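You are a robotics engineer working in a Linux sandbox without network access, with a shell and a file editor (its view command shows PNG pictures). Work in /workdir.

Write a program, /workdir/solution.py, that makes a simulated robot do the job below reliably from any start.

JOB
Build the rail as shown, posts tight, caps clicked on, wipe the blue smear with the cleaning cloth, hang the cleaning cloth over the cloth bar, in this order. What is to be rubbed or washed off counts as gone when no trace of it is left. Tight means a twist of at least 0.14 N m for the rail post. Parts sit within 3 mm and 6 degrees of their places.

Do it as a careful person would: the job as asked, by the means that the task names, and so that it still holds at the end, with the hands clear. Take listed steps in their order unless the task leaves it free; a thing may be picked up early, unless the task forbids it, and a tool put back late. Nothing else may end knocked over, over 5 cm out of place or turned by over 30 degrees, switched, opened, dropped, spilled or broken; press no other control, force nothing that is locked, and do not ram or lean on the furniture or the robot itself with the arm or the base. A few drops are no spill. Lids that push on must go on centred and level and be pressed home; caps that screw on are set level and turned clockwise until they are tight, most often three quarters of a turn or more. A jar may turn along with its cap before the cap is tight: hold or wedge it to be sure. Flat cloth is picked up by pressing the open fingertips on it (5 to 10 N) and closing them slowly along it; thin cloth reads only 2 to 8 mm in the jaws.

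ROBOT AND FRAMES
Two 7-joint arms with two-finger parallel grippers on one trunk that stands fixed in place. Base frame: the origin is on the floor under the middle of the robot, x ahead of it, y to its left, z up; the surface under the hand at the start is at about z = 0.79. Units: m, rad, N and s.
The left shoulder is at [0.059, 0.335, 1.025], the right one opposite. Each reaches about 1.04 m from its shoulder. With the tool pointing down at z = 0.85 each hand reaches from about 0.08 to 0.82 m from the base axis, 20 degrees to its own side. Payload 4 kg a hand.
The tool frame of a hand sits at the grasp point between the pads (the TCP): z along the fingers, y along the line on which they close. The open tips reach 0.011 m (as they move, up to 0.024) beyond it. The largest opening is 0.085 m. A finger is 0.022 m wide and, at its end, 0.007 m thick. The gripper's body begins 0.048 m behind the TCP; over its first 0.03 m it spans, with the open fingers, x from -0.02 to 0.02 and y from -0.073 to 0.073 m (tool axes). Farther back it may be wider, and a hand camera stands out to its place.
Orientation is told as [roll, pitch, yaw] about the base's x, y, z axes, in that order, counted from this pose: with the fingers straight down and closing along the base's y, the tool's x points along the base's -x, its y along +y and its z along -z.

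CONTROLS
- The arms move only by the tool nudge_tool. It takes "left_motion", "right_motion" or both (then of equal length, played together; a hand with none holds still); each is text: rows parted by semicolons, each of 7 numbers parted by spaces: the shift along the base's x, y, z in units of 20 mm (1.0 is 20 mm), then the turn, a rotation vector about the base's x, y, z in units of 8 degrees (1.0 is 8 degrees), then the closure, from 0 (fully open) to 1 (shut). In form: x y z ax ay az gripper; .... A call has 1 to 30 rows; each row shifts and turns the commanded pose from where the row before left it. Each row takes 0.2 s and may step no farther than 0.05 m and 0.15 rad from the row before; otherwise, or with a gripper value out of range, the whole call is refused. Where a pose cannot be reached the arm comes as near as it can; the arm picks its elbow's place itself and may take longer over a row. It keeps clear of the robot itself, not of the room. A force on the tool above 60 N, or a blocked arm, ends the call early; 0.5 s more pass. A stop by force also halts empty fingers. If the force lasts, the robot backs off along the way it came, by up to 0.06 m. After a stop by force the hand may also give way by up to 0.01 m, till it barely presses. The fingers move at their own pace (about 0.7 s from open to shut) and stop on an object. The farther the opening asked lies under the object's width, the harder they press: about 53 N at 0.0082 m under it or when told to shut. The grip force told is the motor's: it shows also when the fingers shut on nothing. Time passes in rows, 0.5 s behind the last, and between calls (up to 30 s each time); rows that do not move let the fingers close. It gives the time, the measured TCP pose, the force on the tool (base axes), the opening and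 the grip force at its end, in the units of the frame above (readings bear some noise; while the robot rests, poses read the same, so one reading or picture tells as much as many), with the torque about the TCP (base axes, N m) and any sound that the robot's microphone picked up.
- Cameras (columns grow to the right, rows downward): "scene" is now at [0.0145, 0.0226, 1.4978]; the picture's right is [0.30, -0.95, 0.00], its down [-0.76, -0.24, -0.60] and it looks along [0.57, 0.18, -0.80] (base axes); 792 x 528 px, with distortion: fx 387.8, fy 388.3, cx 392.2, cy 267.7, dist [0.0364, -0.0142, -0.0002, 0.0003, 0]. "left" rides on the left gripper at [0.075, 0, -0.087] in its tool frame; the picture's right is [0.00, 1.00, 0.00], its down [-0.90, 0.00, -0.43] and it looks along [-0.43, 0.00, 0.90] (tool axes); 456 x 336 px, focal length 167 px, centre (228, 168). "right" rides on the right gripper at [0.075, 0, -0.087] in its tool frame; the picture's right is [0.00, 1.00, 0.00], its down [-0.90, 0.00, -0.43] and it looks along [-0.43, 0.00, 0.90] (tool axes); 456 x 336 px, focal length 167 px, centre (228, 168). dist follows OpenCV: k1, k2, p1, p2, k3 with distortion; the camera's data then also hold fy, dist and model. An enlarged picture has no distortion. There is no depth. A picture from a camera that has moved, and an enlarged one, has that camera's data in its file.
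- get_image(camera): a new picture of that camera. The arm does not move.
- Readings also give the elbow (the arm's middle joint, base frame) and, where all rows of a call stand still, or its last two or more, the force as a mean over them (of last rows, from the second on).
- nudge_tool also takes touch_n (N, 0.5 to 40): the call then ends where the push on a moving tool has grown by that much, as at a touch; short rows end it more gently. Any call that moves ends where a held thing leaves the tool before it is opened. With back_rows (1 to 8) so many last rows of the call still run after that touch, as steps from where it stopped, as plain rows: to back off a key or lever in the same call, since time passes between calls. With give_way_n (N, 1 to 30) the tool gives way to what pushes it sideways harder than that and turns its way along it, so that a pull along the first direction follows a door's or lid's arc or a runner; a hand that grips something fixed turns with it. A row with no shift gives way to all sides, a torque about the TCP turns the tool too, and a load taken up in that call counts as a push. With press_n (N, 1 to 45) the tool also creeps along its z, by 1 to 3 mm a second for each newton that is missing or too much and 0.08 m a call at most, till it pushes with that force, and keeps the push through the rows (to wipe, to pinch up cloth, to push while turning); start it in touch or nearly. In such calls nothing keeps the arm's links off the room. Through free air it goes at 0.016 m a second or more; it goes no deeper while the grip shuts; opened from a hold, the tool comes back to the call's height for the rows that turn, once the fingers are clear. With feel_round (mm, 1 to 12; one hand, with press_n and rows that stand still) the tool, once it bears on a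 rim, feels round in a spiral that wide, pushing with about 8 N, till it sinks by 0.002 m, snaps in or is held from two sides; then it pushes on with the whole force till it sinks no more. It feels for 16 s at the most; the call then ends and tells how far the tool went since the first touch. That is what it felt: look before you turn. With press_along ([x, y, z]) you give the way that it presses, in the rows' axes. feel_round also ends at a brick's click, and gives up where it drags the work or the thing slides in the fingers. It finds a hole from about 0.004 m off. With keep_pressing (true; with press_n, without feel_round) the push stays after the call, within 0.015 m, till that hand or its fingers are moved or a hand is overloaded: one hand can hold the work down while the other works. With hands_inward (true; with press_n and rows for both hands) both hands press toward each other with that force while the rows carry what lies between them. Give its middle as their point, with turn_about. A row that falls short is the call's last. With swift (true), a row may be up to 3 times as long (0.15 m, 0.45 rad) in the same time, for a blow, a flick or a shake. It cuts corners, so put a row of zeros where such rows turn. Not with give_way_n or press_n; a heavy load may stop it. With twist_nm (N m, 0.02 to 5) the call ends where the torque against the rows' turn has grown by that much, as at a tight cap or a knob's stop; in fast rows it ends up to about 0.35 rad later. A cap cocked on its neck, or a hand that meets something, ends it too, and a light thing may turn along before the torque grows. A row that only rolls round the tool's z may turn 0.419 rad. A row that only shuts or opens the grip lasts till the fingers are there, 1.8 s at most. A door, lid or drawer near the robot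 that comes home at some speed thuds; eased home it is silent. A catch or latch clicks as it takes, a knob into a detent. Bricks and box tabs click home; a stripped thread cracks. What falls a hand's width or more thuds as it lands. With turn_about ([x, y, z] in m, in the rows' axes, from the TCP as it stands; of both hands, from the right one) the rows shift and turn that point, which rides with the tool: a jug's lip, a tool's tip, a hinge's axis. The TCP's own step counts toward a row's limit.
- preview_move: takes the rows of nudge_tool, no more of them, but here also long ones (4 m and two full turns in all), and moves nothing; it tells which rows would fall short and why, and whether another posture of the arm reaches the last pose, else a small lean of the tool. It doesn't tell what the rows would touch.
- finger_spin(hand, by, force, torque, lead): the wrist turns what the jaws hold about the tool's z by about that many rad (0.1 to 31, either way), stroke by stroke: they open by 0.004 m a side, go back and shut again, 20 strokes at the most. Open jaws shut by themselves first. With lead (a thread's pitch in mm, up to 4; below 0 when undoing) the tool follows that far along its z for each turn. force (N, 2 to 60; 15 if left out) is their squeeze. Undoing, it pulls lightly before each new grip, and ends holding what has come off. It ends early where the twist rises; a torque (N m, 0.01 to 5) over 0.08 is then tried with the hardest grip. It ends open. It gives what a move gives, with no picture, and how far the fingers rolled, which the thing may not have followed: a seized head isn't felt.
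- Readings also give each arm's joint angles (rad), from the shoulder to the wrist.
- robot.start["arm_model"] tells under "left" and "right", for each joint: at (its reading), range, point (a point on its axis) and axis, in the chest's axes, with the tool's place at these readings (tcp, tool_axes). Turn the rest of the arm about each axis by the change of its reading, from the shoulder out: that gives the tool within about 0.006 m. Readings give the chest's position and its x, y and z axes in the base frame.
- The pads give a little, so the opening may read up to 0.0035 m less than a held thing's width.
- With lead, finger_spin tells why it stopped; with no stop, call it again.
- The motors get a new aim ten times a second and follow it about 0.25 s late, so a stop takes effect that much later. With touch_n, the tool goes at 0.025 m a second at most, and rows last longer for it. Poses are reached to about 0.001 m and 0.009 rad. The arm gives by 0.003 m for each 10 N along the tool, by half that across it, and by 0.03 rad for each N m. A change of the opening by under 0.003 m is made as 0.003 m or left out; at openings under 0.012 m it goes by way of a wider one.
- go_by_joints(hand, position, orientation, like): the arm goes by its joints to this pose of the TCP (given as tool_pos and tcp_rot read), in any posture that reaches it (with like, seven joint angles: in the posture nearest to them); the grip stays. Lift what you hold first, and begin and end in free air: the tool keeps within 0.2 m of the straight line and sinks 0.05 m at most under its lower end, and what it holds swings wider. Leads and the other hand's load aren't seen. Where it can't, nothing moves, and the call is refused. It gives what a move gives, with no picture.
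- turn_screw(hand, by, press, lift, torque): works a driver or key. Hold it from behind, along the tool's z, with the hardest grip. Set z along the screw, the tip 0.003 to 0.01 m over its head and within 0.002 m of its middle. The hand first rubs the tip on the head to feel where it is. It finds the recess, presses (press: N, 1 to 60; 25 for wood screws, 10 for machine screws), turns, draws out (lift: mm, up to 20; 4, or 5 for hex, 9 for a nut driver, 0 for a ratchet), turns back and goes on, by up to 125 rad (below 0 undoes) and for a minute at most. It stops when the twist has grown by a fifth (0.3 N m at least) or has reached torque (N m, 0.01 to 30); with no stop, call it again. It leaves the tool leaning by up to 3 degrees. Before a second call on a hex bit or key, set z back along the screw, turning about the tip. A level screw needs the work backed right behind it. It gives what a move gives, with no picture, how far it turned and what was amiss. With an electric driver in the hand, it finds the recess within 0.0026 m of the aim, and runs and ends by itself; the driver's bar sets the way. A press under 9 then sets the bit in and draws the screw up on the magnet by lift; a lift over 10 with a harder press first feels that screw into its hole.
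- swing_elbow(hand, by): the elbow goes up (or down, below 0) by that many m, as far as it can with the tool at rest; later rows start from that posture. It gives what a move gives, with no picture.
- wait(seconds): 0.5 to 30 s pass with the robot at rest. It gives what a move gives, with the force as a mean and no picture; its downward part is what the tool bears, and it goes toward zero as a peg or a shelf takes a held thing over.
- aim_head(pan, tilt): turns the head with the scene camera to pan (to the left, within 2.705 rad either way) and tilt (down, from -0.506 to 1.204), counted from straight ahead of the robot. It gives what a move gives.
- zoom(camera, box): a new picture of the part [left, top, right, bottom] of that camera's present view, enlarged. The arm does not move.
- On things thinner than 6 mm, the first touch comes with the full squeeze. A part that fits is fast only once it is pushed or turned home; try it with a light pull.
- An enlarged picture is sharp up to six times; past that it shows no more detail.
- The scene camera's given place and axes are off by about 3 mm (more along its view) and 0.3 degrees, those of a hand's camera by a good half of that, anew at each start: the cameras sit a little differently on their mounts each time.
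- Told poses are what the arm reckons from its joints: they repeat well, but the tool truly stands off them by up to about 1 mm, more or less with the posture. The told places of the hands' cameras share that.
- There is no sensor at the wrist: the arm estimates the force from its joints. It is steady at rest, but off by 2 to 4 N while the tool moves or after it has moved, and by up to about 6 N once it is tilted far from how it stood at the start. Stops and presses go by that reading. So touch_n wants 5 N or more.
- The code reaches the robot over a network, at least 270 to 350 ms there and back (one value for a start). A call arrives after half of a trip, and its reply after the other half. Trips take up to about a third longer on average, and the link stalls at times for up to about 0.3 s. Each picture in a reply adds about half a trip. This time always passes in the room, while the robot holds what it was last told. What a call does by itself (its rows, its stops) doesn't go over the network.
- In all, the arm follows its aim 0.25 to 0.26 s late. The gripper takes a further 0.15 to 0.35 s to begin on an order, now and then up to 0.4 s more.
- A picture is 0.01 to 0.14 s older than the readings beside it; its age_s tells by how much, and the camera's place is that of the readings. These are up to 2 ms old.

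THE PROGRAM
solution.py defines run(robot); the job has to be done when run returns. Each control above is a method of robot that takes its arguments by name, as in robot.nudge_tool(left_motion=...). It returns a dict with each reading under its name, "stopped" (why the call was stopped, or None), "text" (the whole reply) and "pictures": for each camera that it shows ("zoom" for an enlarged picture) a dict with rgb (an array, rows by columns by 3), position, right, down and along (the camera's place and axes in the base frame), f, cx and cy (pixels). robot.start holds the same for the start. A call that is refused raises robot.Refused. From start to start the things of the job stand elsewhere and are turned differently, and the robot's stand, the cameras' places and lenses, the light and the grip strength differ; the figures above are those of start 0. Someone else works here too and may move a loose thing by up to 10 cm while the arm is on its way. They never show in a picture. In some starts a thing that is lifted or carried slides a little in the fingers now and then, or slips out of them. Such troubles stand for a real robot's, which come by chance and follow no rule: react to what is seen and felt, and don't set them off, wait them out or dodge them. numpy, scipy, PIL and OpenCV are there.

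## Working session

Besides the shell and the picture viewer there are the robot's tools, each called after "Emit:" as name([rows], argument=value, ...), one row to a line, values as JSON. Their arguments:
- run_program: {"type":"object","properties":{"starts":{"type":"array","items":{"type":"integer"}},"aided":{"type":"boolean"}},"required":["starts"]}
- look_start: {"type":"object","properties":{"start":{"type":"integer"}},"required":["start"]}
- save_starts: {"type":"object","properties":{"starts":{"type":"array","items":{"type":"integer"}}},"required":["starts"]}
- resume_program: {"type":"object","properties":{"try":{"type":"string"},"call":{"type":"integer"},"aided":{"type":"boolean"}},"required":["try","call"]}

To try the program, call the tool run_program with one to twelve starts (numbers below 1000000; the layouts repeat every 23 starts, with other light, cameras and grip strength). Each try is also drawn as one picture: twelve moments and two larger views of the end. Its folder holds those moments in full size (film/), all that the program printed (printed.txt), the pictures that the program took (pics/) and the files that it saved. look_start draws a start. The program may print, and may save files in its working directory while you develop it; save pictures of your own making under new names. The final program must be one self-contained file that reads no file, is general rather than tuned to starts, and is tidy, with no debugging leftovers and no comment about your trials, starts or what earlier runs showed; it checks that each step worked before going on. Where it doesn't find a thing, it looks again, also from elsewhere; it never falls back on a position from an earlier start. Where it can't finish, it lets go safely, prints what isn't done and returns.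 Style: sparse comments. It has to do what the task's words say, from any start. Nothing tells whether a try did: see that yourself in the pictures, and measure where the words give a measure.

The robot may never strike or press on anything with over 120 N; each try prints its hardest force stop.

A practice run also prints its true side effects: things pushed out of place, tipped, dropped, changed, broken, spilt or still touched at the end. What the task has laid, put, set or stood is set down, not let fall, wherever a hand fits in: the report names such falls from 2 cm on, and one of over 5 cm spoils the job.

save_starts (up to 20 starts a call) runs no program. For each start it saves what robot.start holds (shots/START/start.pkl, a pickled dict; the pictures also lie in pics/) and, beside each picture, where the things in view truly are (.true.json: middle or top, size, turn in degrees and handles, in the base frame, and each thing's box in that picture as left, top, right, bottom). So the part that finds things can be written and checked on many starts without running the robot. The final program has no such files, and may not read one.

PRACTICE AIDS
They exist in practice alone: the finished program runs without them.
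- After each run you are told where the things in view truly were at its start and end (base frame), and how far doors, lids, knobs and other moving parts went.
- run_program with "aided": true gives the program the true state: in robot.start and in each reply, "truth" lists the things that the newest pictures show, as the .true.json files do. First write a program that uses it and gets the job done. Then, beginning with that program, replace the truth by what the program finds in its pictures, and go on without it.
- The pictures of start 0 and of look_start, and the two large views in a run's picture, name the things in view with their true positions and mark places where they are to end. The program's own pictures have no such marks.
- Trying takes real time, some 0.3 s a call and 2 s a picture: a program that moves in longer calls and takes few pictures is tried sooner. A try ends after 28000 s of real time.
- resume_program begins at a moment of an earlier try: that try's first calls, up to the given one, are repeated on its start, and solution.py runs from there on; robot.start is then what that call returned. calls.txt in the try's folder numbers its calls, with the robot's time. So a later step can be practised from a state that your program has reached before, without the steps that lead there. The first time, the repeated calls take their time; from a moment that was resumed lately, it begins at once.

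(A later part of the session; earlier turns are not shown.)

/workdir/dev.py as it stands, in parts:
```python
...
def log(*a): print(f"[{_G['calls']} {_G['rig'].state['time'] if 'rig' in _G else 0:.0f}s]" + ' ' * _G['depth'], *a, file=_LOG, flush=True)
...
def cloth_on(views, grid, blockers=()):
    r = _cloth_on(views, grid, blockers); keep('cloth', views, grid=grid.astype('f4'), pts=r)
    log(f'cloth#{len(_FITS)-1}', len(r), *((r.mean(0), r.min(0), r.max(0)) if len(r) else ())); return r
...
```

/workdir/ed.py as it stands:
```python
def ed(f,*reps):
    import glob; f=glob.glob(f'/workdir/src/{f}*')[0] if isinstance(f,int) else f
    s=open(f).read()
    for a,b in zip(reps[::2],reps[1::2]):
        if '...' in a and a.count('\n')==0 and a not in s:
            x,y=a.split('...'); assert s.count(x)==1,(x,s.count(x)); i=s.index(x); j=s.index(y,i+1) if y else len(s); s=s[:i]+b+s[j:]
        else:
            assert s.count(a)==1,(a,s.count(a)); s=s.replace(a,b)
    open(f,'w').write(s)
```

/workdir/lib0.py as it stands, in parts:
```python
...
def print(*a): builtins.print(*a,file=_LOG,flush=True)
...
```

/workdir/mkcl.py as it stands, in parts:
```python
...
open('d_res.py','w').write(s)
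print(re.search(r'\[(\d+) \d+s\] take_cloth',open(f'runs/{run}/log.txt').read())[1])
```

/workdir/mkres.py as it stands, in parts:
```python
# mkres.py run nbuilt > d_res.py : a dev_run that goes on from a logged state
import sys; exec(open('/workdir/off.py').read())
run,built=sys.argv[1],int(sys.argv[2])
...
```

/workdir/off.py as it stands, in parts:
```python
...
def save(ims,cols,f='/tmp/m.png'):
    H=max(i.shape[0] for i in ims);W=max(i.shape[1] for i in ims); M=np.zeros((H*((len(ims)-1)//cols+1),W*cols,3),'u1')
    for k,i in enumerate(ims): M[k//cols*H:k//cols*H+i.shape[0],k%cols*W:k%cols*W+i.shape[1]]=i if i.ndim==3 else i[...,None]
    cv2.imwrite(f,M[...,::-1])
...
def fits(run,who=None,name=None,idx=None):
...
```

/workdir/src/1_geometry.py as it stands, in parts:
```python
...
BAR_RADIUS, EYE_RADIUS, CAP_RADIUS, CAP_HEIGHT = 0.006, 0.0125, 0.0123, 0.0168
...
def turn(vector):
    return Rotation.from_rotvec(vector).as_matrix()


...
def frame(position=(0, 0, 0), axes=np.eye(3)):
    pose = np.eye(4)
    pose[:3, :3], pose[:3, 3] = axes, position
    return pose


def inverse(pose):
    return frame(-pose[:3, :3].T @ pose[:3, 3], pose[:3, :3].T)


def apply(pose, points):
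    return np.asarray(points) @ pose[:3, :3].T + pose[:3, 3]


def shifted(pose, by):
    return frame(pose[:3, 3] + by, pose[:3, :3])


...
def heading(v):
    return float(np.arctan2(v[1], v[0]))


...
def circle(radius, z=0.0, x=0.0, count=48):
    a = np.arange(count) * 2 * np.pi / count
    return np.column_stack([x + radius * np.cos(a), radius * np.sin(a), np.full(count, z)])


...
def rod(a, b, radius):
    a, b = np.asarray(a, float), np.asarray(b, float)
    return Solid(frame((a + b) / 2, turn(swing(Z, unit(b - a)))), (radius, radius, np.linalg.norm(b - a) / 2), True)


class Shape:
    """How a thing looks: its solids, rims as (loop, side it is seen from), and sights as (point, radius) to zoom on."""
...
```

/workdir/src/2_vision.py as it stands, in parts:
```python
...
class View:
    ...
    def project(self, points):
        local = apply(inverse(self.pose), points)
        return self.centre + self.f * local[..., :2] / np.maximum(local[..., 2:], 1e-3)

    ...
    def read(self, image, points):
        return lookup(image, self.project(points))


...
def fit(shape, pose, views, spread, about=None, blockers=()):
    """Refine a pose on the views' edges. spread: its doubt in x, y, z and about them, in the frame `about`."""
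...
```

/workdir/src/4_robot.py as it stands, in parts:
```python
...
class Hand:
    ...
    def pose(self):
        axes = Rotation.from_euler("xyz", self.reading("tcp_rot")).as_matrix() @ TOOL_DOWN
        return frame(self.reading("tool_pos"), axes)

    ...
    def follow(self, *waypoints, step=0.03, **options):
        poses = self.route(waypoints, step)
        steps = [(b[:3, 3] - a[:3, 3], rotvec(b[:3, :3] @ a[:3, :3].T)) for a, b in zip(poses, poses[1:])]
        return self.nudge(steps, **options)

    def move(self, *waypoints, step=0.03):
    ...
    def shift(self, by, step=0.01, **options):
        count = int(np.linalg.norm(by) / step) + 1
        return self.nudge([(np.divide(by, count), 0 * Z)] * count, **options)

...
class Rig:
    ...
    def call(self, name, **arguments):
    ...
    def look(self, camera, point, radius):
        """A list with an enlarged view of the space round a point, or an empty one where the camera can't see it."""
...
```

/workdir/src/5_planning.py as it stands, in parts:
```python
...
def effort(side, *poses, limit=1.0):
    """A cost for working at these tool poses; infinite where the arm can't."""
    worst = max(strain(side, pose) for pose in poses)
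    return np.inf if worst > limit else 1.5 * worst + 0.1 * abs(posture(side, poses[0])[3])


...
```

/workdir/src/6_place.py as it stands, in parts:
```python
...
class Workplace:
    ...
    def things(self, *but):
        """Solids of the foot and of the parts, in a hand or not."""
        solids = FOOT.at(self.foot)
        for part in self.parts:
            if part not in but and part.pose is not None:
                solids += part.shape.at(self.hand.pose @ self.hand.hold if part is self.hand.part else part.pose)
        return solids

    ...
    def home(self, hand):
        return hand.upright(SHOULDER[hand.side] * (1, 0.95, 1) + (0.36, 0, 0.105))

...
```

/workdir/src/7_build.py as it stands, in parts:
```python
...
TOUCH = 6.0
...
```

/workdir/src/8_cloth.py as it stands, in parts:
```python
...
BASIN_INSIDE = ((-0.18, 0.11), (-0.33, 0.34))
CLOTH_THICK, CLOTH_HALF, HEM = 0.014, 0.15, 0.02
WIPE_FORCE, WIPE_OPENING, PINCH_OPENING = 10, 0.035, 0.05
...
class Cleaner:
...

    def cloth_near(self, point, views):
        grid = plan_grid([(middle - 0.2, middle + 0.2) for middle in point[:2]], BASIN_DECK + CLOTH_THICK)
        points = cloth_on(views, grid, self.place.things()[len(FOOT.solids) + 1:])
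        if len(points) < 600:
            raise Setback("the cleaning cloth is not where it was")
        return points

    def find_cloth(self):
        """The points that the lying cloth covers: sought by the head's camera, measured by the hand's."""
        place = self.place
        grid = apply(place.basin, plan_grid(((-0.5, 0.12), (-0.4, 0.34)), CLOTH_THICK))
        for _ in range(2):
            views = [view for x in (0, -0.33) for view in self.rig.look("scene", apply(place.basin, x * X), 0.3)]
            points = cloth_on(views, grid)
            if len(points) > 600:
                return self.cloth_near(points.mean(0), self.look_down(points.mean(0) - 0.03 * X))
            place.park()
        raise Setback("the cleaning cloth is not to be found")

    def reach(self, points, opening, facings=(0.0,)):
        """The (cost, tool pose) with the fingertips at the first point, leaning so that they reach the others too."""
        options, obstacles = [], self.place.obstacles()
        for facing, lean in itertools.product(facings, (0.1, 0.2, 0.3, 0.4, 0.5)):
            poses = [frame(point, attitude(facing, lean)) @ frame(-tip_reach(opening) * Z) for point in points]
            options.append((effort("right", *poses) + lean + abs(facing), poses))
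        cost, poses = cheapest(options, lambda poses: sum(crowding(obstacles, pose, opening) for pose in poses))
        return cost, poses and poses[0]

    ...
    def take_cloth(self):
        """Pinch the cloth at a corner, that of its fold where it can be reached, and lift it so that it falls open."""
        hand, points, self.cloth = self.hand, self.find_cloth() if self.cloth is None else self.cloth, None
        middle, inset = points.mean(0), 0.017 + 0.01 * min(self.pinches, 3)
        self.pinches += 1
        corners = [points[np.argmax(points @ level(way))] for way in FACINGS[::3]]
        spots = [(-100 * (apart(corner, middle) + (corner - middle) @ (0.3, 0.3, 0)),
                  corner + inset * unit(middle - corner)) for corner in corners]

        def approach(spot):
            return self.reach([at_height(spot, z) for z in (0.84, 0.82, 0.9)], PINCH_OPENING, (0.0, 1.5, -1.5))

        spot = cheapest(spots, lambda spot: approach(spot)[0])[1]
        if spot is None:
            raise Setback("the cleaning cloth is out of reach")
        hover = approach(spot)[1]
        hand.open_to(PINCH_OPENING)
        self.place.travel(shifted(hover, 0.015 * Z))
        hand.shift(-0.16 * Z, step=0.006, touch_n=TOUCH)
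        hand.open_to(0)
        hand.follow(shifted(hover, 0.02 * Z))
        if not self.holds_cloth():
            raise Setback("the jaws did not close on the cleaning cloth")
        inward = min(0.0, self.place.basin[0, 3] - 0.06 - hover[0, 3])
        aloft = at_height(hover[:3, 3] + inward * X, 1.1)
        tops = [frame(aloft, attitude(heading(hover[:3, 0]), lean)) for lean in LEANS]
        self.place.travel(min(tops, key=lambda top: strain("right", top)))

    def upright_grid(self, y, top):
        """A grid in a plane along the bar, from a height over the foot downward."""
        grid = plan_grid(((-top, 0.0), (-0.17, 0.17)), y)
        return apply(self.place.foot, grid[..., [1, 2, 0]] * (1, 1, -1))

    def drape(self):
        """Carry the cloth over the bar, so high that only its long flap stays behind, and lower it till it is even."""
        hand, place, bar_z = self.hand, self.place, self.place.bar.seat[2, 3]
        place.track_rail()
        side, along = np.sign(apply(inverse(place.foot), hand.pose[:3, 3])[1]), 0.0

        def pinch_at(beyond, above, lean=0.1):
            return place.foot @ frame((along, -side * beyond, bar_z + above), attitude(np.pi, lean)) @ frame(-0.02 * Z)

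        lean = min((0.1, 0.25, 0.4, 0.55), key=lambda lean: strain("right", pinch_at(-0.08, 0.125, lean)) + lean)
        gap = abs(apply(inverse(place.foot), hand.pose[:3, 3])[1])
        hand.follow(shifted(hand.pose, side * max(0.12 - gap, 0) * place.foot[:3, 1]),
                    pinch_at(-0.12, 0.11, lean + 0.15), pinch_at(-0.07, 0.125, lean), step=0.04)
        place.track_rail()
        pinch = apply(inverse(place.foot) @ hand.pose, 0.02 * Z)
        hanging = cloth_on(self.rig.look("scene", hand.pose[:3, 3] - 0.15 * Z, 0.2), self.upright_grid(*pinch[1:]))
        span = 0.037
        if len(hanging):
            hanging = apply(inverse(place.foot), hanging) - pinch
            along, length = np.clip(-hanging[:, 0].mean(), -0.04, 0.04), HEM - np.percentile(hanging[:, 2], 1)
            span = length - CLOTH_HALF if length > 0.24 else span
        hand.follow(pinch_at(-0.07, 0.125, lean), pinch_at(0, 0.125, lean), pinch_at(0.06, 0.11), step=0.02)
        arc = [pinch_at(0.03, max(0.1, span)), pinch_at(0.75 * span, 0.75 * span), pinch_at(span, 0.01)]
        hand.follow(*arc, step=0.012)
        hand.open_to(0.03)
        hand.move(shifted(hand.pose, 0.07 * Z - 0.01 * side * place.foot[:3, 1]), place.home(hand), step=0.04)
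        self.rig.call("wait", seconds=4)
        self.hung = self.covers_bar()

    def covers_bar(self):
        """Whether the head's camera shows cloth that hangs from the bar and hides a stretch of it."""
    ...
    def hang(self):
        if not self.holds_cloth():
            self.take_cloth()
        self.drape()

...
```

```bash
cd /workdir && sed -i 's/\bBOWL\b/BASIN_AREA/' src/1_geometry.py src/6_place.py && python3 - <<'E'
from ed import ed
ed(8,'''CLOTH_THICK, CLOTH_HALF''','''BOWL_MIDDLE, BOWL_HALF, BOWL_DEPTH = (-0.025, 0.095), (0.145, 0.225), 0.15
CLOTH_THICK, CLOTH_HALF''','''    def cloth_near(self, point, views):
''','''    def sunk_in_bowl(self, grid):
        across = (apply(inverse(self.place.basin), grid)[..., :2] - BOWL_MIDDLE) / BOWL_HALF
        return grid - BOWL_DEPTH * np.sqrt(np.maximum(1 - (across ** 2).sum(-1, keepdims=True), 0)) * Z

    def cloth_near(self, point, views):
''','cloth_on(views, grid, self.place.things()','cloth_on(views, self.sunk_in_bowl(grid), self.place.things()',
'''            points = cloth_on(views, grid)
''','''            points = cloth_on(views, self.sunk_in_bowl(grid))
''','(facings, (0.1, 0.2, 0.3, 0.4, 0.5))','(facings, (0.1, 0.2, 0.3, 0.4, 0.5, -0.15, -0.4))',
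'effort("right", *poses) + lean + abs(facing)','effort("right", *poses) + abs(lean - 0.1) + abs(facing)',
'hand.shift(-0.16 * Z, step=0.006, touch_n=TOUCH)','hand.shift((spot[2] - 0.09 - hand.pose[2, 3]) * Z, step=0.006, touch_n=TOUCH)',
'(corner - middle) @ (0.3, 0.3, 0)','(corner - middle) @ (0.3, 0.3, -1)')
E
./mk dev.py d_res.py
```

```text
1948 solution.py
```

Emit:
resume_program(try="031_start234", call=409)

```text
start 234: the program ran to its end; ended at 995 s after 95 calls; force stops 0; side effects: none; picture: runs/035_start234/film.png
truly, at the start (base frame, m): rail foot middle [0.455, 0.046, 0.804], turned 87.0 degrees; cloth bar middle [0.38, 0.51, 0.814], turned -90.0 degrees; drip tray middle [0.441, 0.413, 0.807], turned 87.0 degrees; rail post middle [0.508, 0.44, 0.899], turned -90.0 degrees; end cap middle [0.335, 0.567, 0.798], turned -67.0 degrees; rail post middle [0.508, 0.37, 0.899], turned -90.0 degrees; end cap middle [0.509, 0.624, 0.806], turned 54.0 degrees; cleaning cloth middle [0.814, -0.301, 0.808], its own corners [[0.847, -0.313, 0.801], [0.834, -0.337, 0.812], [0.771, -0.325, 0.81], [0.764, -0.312, 0.798]], 15% lying open; blue smear middle [0.705, -0.285, 0.794], turned -90.0 degrees; parts board middle [0.45, 0.51, 0.801], turned -90.0 degrees
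truly, at the end (base frame, m): rail foot middle [0.455, 0.046, 0.804], turned 87.0 degrees; cloth bar middle [0.454, 0.046, 0.99], turned -93.0 degrees; drip tray middle [0.454, 0.046, 0.807], turned 87.0 degrees; rail post middle [0.465, 0.232, 0.906], turned -122.0 degrees; end cap middle [0.465, 0.232, 1.005], turned -85.0 degrees; rail post middle [0.444, -0.14, 0.906], turned -138.0 degrees; end cap middle [0.444, -0.14, 1.005], turned -29.0 degrees; cleaning cloth middle [0.491, 0.04, 0.822], its own corners [[0.512, 0.123, 0.803], [0.491, -0.033, 0.811], [0.476, -0.026, 0.823], [0.477, 0.047, 0.803]], 17% lying open; parts board middle [0.45, 0.51, 0.801], turned -90.0 degrees
truly, parts that move: tap lever turns from 0 (shut) to 24 (open) degrees: -0 at the start, -0 to -0 on the way, -0 at the end; flip plug turns from 0 (shut) to 90 (open) degrees: 90 at the start, 90 to 90 on the way, 90 at the end; right mirror door turns from 0 (shut) to 105 (open) degrees: 0 at the start, 0 to 0 on the way, 0 at the end; tap swivel turns from -45 (shut) to 45 (open) degrees: -0 at the start, -0 to -0 on the way, -0 at the end
Stopped the right hand finds no free way
```

```bash
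cd /workdir && ./cl 035_start234 40 | tail -n +8
```

```text
21 take_cloth
21 find_cloth
23 cloth#4 3522 [0.8202 0.0074 0.6676] [ 0.7566 -0.0853  0.6541] [0.8807 0.1008 0.6949]
24 (691.0 8.2 961.0 yaw 0.0 tilt 165.5) w0.0347 g0.0
25 cloth#5 3872 [0.8189 0.0012 0.6733] [ 0.7422 -0.0886  0.6581] [0.8902 0.0974 0.707 ]
26 (690.2 7.7 959.8 yaw 0.0 tilt 165.5) w0.0499 g0.0
27 (759.4 9.4 874.4 yaw -0.1 tilt 151.3) w0.0499 g0.1
28 (759.3 9.7 696.1 yaw -0.1 tilt 151.4) w0.0499 g0.2
29 (760.9 10.3 681.7 yaw -0.0 tilt 150.9) w0.0499 g0.1
30 (759.5 9.3 682.3 yaw -0.2 tilt 151.5) w0.0062 g12.4
31 (758.5 8.9 877.6 yaw -0.1 tilt 151.3) w0.0062 g12.6
32 (753.0 8.6 1099.2 yaw 0.2 tilt 125.6) w0.0062 g12.0
32 drape
32 fit#6 measured rail foot v0 (454.3 46.7 790.0 yaw -93.1 tilt 0.0) d=[0. 0. 0.] q=0.00
34 fit#7 measured rail foot v2 (454.4 46.8 790.0 yaw -93.1 tilt 0.0) d=[0.1 0.1 0. ] q=0.63
35 (524.0 33.5 1131.6 yaw 86.5 tilt 148.6) w0.0043 g42.8
35 fit#8 measured rail foot v0 (454.4 46.8 790.0 yaw -93.1 tilt 0.0) d=[0. 0. 0.] q=0.00
37 fit#9 measured rail foot v2 (454.3 46.8 790.0 yaw -93.1 tilt 0.0) d=[-0.1 -0.   0. ] q=0.65
38 cloth#10 2802 [0.5254 0.0585 0.9926] [0.523  0.015  0.9185] [0.528  0.1069 1.0945]
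39 (392.8 33.3 1120.9 yaw 87.1 tilt 174.2) w0.0043 g42.8
40 (416.5 32.2 1019.9 yaw 87.0 tilt 174.0) w0.0043 g42.7
41 (416.7 32.2 1020.0 yaw 86.9 tilt 174.0) w0.0304 g0.0
42 (418.9 -318.1 1130.0 yaw 2.9 tilt 179.7) w0.0304 g0.1
43 ~ wait r (418.0 -318.2 1130.1 yaw 2.8 tilt 179.7) w0.0304 g0.1
43 covers_bar
44 cloth#11 3517 [0.4547 0.0533 0.8598] [ 0.4512 -0.0112  0.794 ] [0.4584 0.1226 0.944 ]
44 take_cloth
44 find_cloth
46 cloth#12 2942 [0.4906 0.0553 0.804 ] [ 0.4326 -0.0218  0.804 ] [0.5605 0.1263 0.804 ]
47 (418.0 -318.2 1130.1 yaw 2.8 tilt 179.7) w0.0355 g0.0
48 (361.3 55.6 959.0 yaw 0.0 tilt 165.6) w0.0355 g0.0
49 cloth#13 3582 [0.4832 0.0405 0.808 ] [ 0.4246 -0.0587  0.808 ] [0.5346 0.1293 0.808 ]
50 (360.8 55.7 958.7 yaw -0.0 tilt 165.6) w0.0503 g0.1
```

```bash
cd /workdir && python3 - <<'E'
from ed import ed
ed(8,'''        self.pinches = 0
''','''        self.pinches = self.lifts = 0
''','''        inward = min(0.0''','''        self.lifts += 1
        inward = min(0.0''',
'''            options.append((effort("right", *poses) + abs(lean - 0.1) + abs(facing), poses))
''','''            way_down = [shifted(poses[0], above * Z) for above in (0.08, 0.12, 0.16)]
            options.append((effort("right", *poses) + abs(lean - 0.1) + abs(facing), poses + way_down))
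''',
'''        """Carry the cloth over the bar, so high that only its long flap stays behind, and lower it till it is even."""
''','''        """Carry the cloth over the bar till half of it has passed: the short flap, if it is held at its fold."""
''',
'''        span = 0.037
        if len(hanging):
            hanging = apply(inverse(place.foot), hanging) - pinch
            along, length = np.clip(-hanging[:, 0].mean(), -0.04, 0.04), HEM - np.percentile(hanging[:, 2], 1)
            span = length - CLOTH_HALF if length > 0.24 else span
        hand.follow(pinch_at(-0.07, 0.125, lean), pinch_at(0, 0.125, lean), pinch_at(0.06, 0.11), step=0.02)
        arc = [pinch_at(0.03, max(0.1, span)), pinch_at(0.75 * span, 0.75 * span), pinch_at(span, 0.01)]
        hand.follow(*arc, step=0.012)
''','''        length = CLOTH_HALF + FOLD_FROM_MIDDLE
        if len(hanging):
            hanging = apply(inverse(place.foot), hanging) - pinch
            along = np.clip(-hanging[:, 0].mean(), -0.04, 0.04)
            length = max(length, HEM - np.percentile(hanging[:, 2], 1))
        if self.lifts == 1 and length < 0.24:
            span = FOLD_FROM_MIDDLE
            hand.follow(pinch_at(-0.07, 0.125, lean), pinch_at(0, 0.125, lean), pinch_at(0.06, 0.11), step=0.02)
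            arc = [pinch_at(0.03, 0.1)]
        else:
            span = length / 2
            arc = [pinch_at(-0.07, span, lean), pinch_at(0.015, span, lean)]
        hand.follow(*arc, pinch_at(0.75 * span, 0.75 * span), pinch_at(span, 0.01), step=0.012)
''','CLOTH_THICK, CLOTH_HALF, HEM = 0.014, 0.15, 0.02','CLOTH_THICK, CLOTH_HALF, FOLD_FROM_MIDDLE, HEM = 0.014, 0.15, 0.037, 0.02')
E
./mk dev.py d_res.py
```

```text
1955 solution.py
```

Emit:
resume_program(try="031_start234", call=409)

```text
start 234: the program ran to its end; ended at 893 s after 43 calls; force stops 0; side effects: none; picture: runs/036_start234/film.png
truly, at the start (base frame, m): rail foot middle [0.455, 0.046, 0.804], turned 87.0 degrees; cloth bar middle [0.38, 0.51, 0.814], turned -90.0 degrees; drip tray middle [0.441, 0.413, 0.807], turned 87.0 degrees; rail post middle [0.508, 0.44, 0.899], turned -90.0 degrees; end cap middle [0.335, 0.567, 0.798], turned -67.0 degrees; rail post middle [0.508, 0.37, 0.899], turned -90.0 degrees; end cap middle [0.509, 0.624, 0.806], turned 54.0 degrees; cleaning cloth middle [0.814, -0.301, 0.808], its own corners [[0.847, -0.313, 0.801], [0.834, -0.337, 0.812], [0.771, -0.325, 0.81], [0.764, -0.312, 0.798]], 15% lying open; blue smear middle [0.705, -0.285, 0.794], turned -90.0 degrees; parts board middle [0.45, 0.51, 0.801], turned -90.0 degrees
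truly, at the end (base frame, m): rail foot middle [0.455, 0.046, 0.804], turned 87.0 degrees; cloth bar middle [0.454, 0.046, 0.99], turned -93.0 degrees; drip tray middle [0.454, 0.046, 0.807], turned 87.0 degrees; rail post middle [0.465, 0.232, 0.906], turned -122.0 degrees; end cap middle [0.465, 0.232, 1.005], turned -85.0 degrees; rail post middle [0.444, -0.14, 0.906], turned -138.0 degrees; end cap middle [0.444, -0.14, 1.005], turned -29.0 degrees; cleaning cloth middle [0.52, 0.051, 0.818], its own corners [[0.513, 0.061, 0.792], [0.471, -0.052, 0.826], [0.539, -0.022, 0.795], [0.48, 0.089, 0.803]], 25% lying open; parts board middle [0.45, 0.51, 0.801], turned -90.0 degrees
truly, parts that move: tap lever turns from 0 (shut) to 24 (open) degrees: -0 at the start, -0 to -0 on the way, -0 at the end; flip plug turns from 0 (shut) to 90 (open) degrees: 90 at the start, 90 to 90 on the way, 90 at the end; right mirror door turns from 0 (shut) to 105 (open) degrees: 0 at the start, 0 to 0 on the way, 0 at the end; tap swivel turns from -45 (shut) to 45 (open) degrees: -0 at the start, -0 to -0 on the way, -0 at the end
hung
```

```bash
cd /workdir && ./cl 036_start234 100 | grep "SETB\|drape\|covers\|take_\|cloth#"; python3 mkcl.py 031_start234 0.66 && ./mk dev.py d_res.py
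```

```text
19 SETBACK the held thing left the tool (fault)
21 take_cloth
23 cloth#4 3047 [0.8245 0.005  0.6686] [ 0.7666 -0.0733  0.6541] [0.8766 0.0868 0.6942]
25 cloth#5 3896 [ 0.821  -0.002   0.6749] [ 0.7465 -0.079   0.6583] [0.8825 0.085  0.7104]
32 drape
38 cloth#10 2087 [0.5246 0.0462 1.0031] [0.5225 0.007  0.9153] [0.5264 0.0789 1.1073]
42 covers_bar
43 cloth#11 5026 [0.4544 0.0472 0.8813] [ 0.4504 -0.0271  0.794 ] [0.4587 0.1266 0.988 ]
43 fit#12 covers_bar cloth bar v1 (454.4 46.7 987.3 yaw -93.1 tilt 0.0) d=[-0.  -0.  -2.7] q=0.16
409
1955 solution.py
```

Emit:
resume_program(try="031_start234", call=409)

```text
start 234: the program ran to its end; ended at 896 s after 46 calls; force stops 0; side effects: none; picture: runs/037_start234/film.png
truly, at the start (base frame, m): rail foot middle [0.455, 0.046, 0.804], turned 87.0 degrees; cloth bar middle [0.38, 0.51, 0.814], turned -90.0 degrees; drip tray middle [0.441, 0.413, 0.807], turned 87.0 degrees; rail post middle [0.508, 0.44, 0.899], turned -90.0 degrees; end cap middle [0.335, 0.567, 0.798], turned -67.0 degrees; rail post middle [0.508, 0.37, 0.899], turned -90.0 degrees; end cap middle [0.509, 0.624, 0.806], turned 54.0 degrees; cleaning cloth middle [0.814, -0.301, 0.808], its own corners [[0.847, -0.313, 0.801], [0.834, -0.337, 0.812], [0.771, -0.325, 0.81], [0.764, -0.312, 0.798]], 15% lying open; blue smear middle [0.705, -0.285, 0.794], turned -90.0 degrees; parts board middle [0.45, 0.51, 0.801], turned -90.0 degrees
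truly, at the end (base frame, m): rail foot middle [0.455, 0.046, 0.804], turned 87.0 degrees; cloth bar middle [0.454, 0.046, 0.99], turned -93.0 degrees; drip tray middle [0.454, 0.046, 0.807], turned 87.0 degrees; rail post middle [0.465, 0.232, 0.906], turned -122.0 degrees; end cap middle [0.465, 0.232, 1.005], turned -85.0 degrees; rail post middle [0.444, -0.14, 0.906], turned -138.0 degrees; end cap middle [0.444, -0.14, 1.005], turned -29.0 degrees; cleaning cloth middle [0.46, 0.017, 0.929], its own corners [[0.453, 0.072, 0.919], [0.513, 0.016, 0.791], [0.463, -0.023, 0.82], [0.448, 0.027, 0.981]], 12% lying open; parts board middle [0.45, 0.51, 0.801], turned -90.0 degrees
truly, parts that move: tap lever turns from 0 (shut) to 24 (open) degrees: -0 at the start, -0 to -0 on the way, -0 at the end; flip plug turns from 0 (shut) to 90 (open) degrees: 90 at the start, 90 to 90 on the way, 90 at the end; right mirror door turns from 0 (shut) to 105 (open) degrees: 0 at the start, 0 to 0 on the way, 0 at the end
hung
```

```bash
cd /workdir && ./cl 037_start234 100 | grep "FAULT\|SETB\|drape\|covers\|take_\|cloth#"
```

```text
21 FAULT drop (524.3 45.6 1132.4 yaw 86.8 tilt 148.7)
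23 SETBACK the held thing left the tool (fault)
25 take_cloth
27 cloth#7 3456 [0.5399 0.0516 0.804 ] [ 0.4807 -0.0317  0.804 ] [0.6085 0.1304 0.804 ]
29 cloth#8 3561 [0.5318 0.0485 0.808 ] [ 0.4779 -0.0444  0.808 ] [0.5979 0.1256 0.808 ]
35 drape
41 cloth#13 3845 [0.5266 0.0672 0.9933] [0.5238 0.015  0.9158] [0.5307 0.1428 1.0958]
45 covers_bar
46 cloth#14 5541 [0.4534 0.0289 0.939 ] [ 0.4489 -0.0551  0.832 ] [0.4596 0.1426 1.018 ]
46 fit#15 covers_bar cloth bar v1 (454.4 46.6 989.6 yaw -93.1 tilt 0.0) d=[-0.  -0.2 -0.4] q=0.16
```

```bash
cd /workdir && cat > t1.py <<'E'
exec(open('/workdir/off.py').read())
import os,re
out=[]
for d in sorted(glob.glob('runs/02[2789]*')+glob.glob('runs/03[167]*')):
    r=d[5:]; m=re.findall(r'fit#(\d+) covers_bar',open(d+'/log.txt').read())
    if not m: continue
    c,f=list(fits(r,idx=[int(m[-1])-1,int(m[-1])])); P=apply(inverse(frame(f['pose'][:3,3],turn(heading(f['pose'][:3,0])*Z))),c['pts'])
    on=P[abs(P[:,2])<BAR_RADIUS,0]; e=np.percentile(on,(10,90)); S=Shape('b',[rod(e[0]*X,e[1]*X+.001*X,BAR_RADIUS)],[],[])
    out.append(f"{r.replace('start','')} L{(e[1]-e[0])*1000:.0f} top{P[:,2].max()*1000:.0f} s{fit(S,f['pose'],f['views'],f['spread']).support:.2f}")
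print(' | '.join(out))
E
python3 t1.py
```

```text
022_10 L108 top28 s0.18 | 022_11 L119 top28 s0.17 | 022_15 L114 top29 s0.17 | 022_16 L110 top28 s0.22 | 022_18 L104 top22 s0.20 | 022_20 L106 top28 s0.19 | 022_4 L112 top20 s0.22 | 022_40 L110 top28 s0.22 | 022_6 L108 top22 s0.23 | 022_8 L108 top24 s0.19 | 022_9 L104 top26 s0.18 | 027_19 L108 top28 s0.19 | 027_40 L106 top28 s0.18 | 028_115 L108 top28 s0.17 | 028_116 L106 top26 s0.16 | 028_117 L110 top28 s0.17 | 028_118 L118 top22 s0.22 | 028_120 L110 top22 s0.18 | 028_122 L110 top28 s0.20 | 028_127 L106 top28 s0.21 | 028_128 L111 top22 s0.21 | 028_129 L148 top28 s0.24 | 028_132 L107 top28 s0.18 | 028_136 L106 top26 s0.21 | 028_137 L111 top28 s0.14 | 029_127 L106 top28 s0.18 | 031_231 L110 top28 s0.17 | 031_234 L107 top20 s0.21 | 031_236 L110 top28 s0.19 | 031_239 L108 top26 s0.15 | 031_240 L108 top28 s0.14 | 031_241 L114 top28 s0.19 | 031_245 L108 top28 s0.23 | 031_246 L110 top29 s0.20 | 031_248 L106 top22 s0.22 | 031_249 L106 top26 s0.18 | 031_250 L112 top28 s0.19 | 036_234 L49 top-2 s0.20 | 037_234 L120 top28 s0.16
```

```bash
cd /workdir && python3 - <<'E'
from ed import ed
ed(8,'''place.foot[:3, 1]), place.home(hand), step=0.04)
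        self.rig.call("wait", seconds=4)
        self.hung = self.covers_bar()
''','''place.foot[:3, 1]), behind, step=0.04)
        self.rig.call("wait", seconds=4)
        is_seen_from_behind = self.covers_bar("right")
        hand.move(place.home(hand), step=0.04)
        self.hung = is_seen_from_behind and self.covers_bar("scene")
''','''    def covers_bar(self):...    def hang(self):''','''    def covers_bar(self, camera):
        """Whether a camera shows cloth that reaches from above the bar to well below it."""
        foot, bar_z = self.place.foot, self.place.bar.seat[2, 3]
        views = self.rig.look(camera, apply(foot, 0.14 * Z), 0.2 if camera == "scene" else 0.13)
        heights = apply(inverse(foot), cloth_on(views, self.upright_grid(0, bar_z + 0.03)))[:, 2] - bar_z
        return len(heights) > 0 and heights.max() > BAR_RADIUS and heights.min() < -0.05

''','''        hand.follow(shifted(hand.pose, side * max(0.12 - gap, 0) * place.foot[:3, 1]),
                    pinch_at(-0.12, 0.11, lean + 0.15), pinch_at(-0.07, 0.125, lean), step=0.04)
''','''        behind = pinch_at(-0.12, 0.11, lean + 0.15)
        hand.follow(shifted(hand.pose, side * max(0.12 - gap, 0) * place.foot[:3, 1]),
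                    behind, pinch_at(-0.07, 0.125, lean), step=0.04)
''')
E
sed -i 's/hand.move(shifted(hand.pose, 0.07/hand.follow(shifted(hand.pose, 0.07/' src/8_cloth.py; python3 mkcl.py 031_start234 0.5 && ./mk dev.py d_res.py
```

```text
409
1953 solution.py
```

Emit:
resume_program(try="031_start234", call=409)

```text
start 234: the program ran to its end; ended at 931 s after 76 calls; force stops 0; side effects: none; picture: runs/038_start234/film.png
truly, at the start (base frame, m): rail foot middle [0.455, 0.046, 0.804], turned 87.0 degrees; cloth bar middle [0.38, 0.51, 0.814], turned -90.0 degrees; drip tray middle [0.441, 0.413, 0.807], turned 87.0 degrees; rail post middle [0.508, 0.44, 0.899], turned -90.0 degrees; end cap middle [0.335, 0.567, 0.798], turned -67.0 degrees; rail post middle [0.508, 0.37, 0.899], turned -90.0 degrees; end cap middle [0.509, 0.624, 0.806], turned 54.0 degrees; cleaning cloth middle [0.814, -0.301, 0.808], its own corners [[0.847, -0.313, 0.801], [0.834, -0.337, 0.812], [0.771, -0.325, 0.81], [0.764, -0.312, 0.798]], 15% lying open; blue smear middle [0.705, -0.285, 0.794], turned -90.0 degrees; parts board middle [0.45, 0.51, 0.801], turned -90.0 degrees
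truly, at the end (base frame, m): rail foot middle [0.455, 0.046, 0.804], turned 87.0 degrees; cloth bar middle [0.454, 0.046, 0.99], turned -93.0 degrees; drip tray middle [0.454, 0.046, 0.807], turned 87.0 degrees; rail post middle [0.465, 0.232, 0.906], turned -122.0 degrees; end cap middle [0.465, 0.232, 1.005], turned -85.0 degrees; rail post middle [0.444, -0.14, 0.906], turned -138.0 degrees; end cap middle [0.444, -0.14, 1.005], turned -29.0 degrees; cleaning cloth middle [0.453, 0.05, 0.94], its own corners [[0.47, 0.12, 0.809], [0.441, -0.057, 0.987], [0.401, -0.023, 0.892], [0.49, 0.042, 0.872]], 12% lying open; parts board middle [0.45, 0.51, 0.801], turned -90.0 degrees
truly, parts that move: tap lever turns from 0 (shut) to 24 (open) degrees: -0 at the start, -0 to -0 on the way, -0 at the end; flip plug turns from 0 (shut) to 90 (open) degrees: 90 at the start, 90 to 90 on the way, 90 at the end; right mirror door turns from 0 (shut) to 105 (open) degrees: 0 at the start, 0 to 0 on the way, 0 at the end; tap swivel turns from -45 (shut) to 45 (open) degrees: -0 at the start, -0 to -0 on the way, -0 at the end
Stopped the cleaning cloth is not where it was
```

```bash
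cd /workdir && ./cl 038_start234 200 | grep "FAULT\|SETB\|drape\|covers\|take_\|cloth#"; cat > t1.py <<'E'
import sys
exec(open('/workdir/off.py').read())
import re
ims=[]
for r in sys.argv[1:]:
    m=[int(x) for x in re.findall(r'covers_bar \w+\n.*cloth#(\d+)',open(f'runs/{r}/log.txt').read())]
    for f in fits(r,idx=m):
        v=f['views'][0]; im=(255*(v.rgb/255)**0.7).astype('u1')
        for u,w in v.project(f['pts'][::7]): cv2.circle(im,(int(u),int(w)),0 if im.shape[1]<500 else 1,(255,0,0),-1)
        ims.append(cv2.resize(im,(400,280),interpolation=cv2.INTER_AREA))
save(ims[:6],2)
E
python3 t1.py 038_start234
```

```text
17 FAULT drop (633.4 -58.6 1111.2 yaw 56.9 tilt 150.3)
19 SETBACK the held thing left the tool (fault)
21 take_cloth
23 cloth#4 4409 [0.8177 0.0026 0.6703] [ 0.7407 -0.0913  0.6541] [0.8887 0.1128 0.7023]
25 cloth#5 4300 [ 0.8193 -0.001   0.6764] [ 0.7297 -0.0934  0.6584] [0.8937 0.1086 0.7116]
32 drape
38 cloth#10 3709 [0.5247 0.0459 1.0027] [ 0.5214 -0.015   0.9165] [0.5277 0.1009 1.1105]
42 covers_bar right
43 cloth#11 0
45 take_cloth
47 cloth#12 7959 [0.5726 0.0567 0.8012] [ 0.4286 -0.0596  0.7359] [0.6625 0.1625 0.804 ]
50 cloth#13 0
50 SETBACK the cleaning cloth is not where it was
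51 take_cloth
53 cloth#14 8293 [0.572  0.054  0.8014] [ 0.4286 -0.0816  0.7358] [0.6607 0.1605 0.804 ]
55 cloth#15 0
55 SETBACK the cleaning cloth is not where it was
56 take_cloth
58 cloth#16 8113 [0.571  0.0573 0.8013] [ 0.4286 -0.0616  0.7358] [0.6625 0.1605 0.804 ]
60 cloth#17 0
60 SETBACK the cleaning cloth is not where it was
61 take_cloth
63 cloth#18 8056 [0.5711 0.0559 0.8013] [ 0.4286 -0.0576  0.7387] [0.6627 0.1585 0.804 ]
65 cloth#19 0
65 SETBACK the cleaning cloth is not where it was
66 take_cloth
68 cloth#20 7918 [0.5734 0.0559 0.8013] [ 0.4286 -0.0576  0.7359] [0.6625 0.1605 0.804 ]
70 cloth#21 0
70 SETBACK the cleaning cloth is not where it was
71 take_cloth
73 cloth#22 8032 [0.571  0.0567 0.8014] [ 0.4286 -0.0576  0.7358] [0.6607 0.1605 0.804 ]
75 cloth#23 0
75 SETBACK the cleaning cloth is not where it was
76 SETBACK the cleaning cloth is not where it was
```

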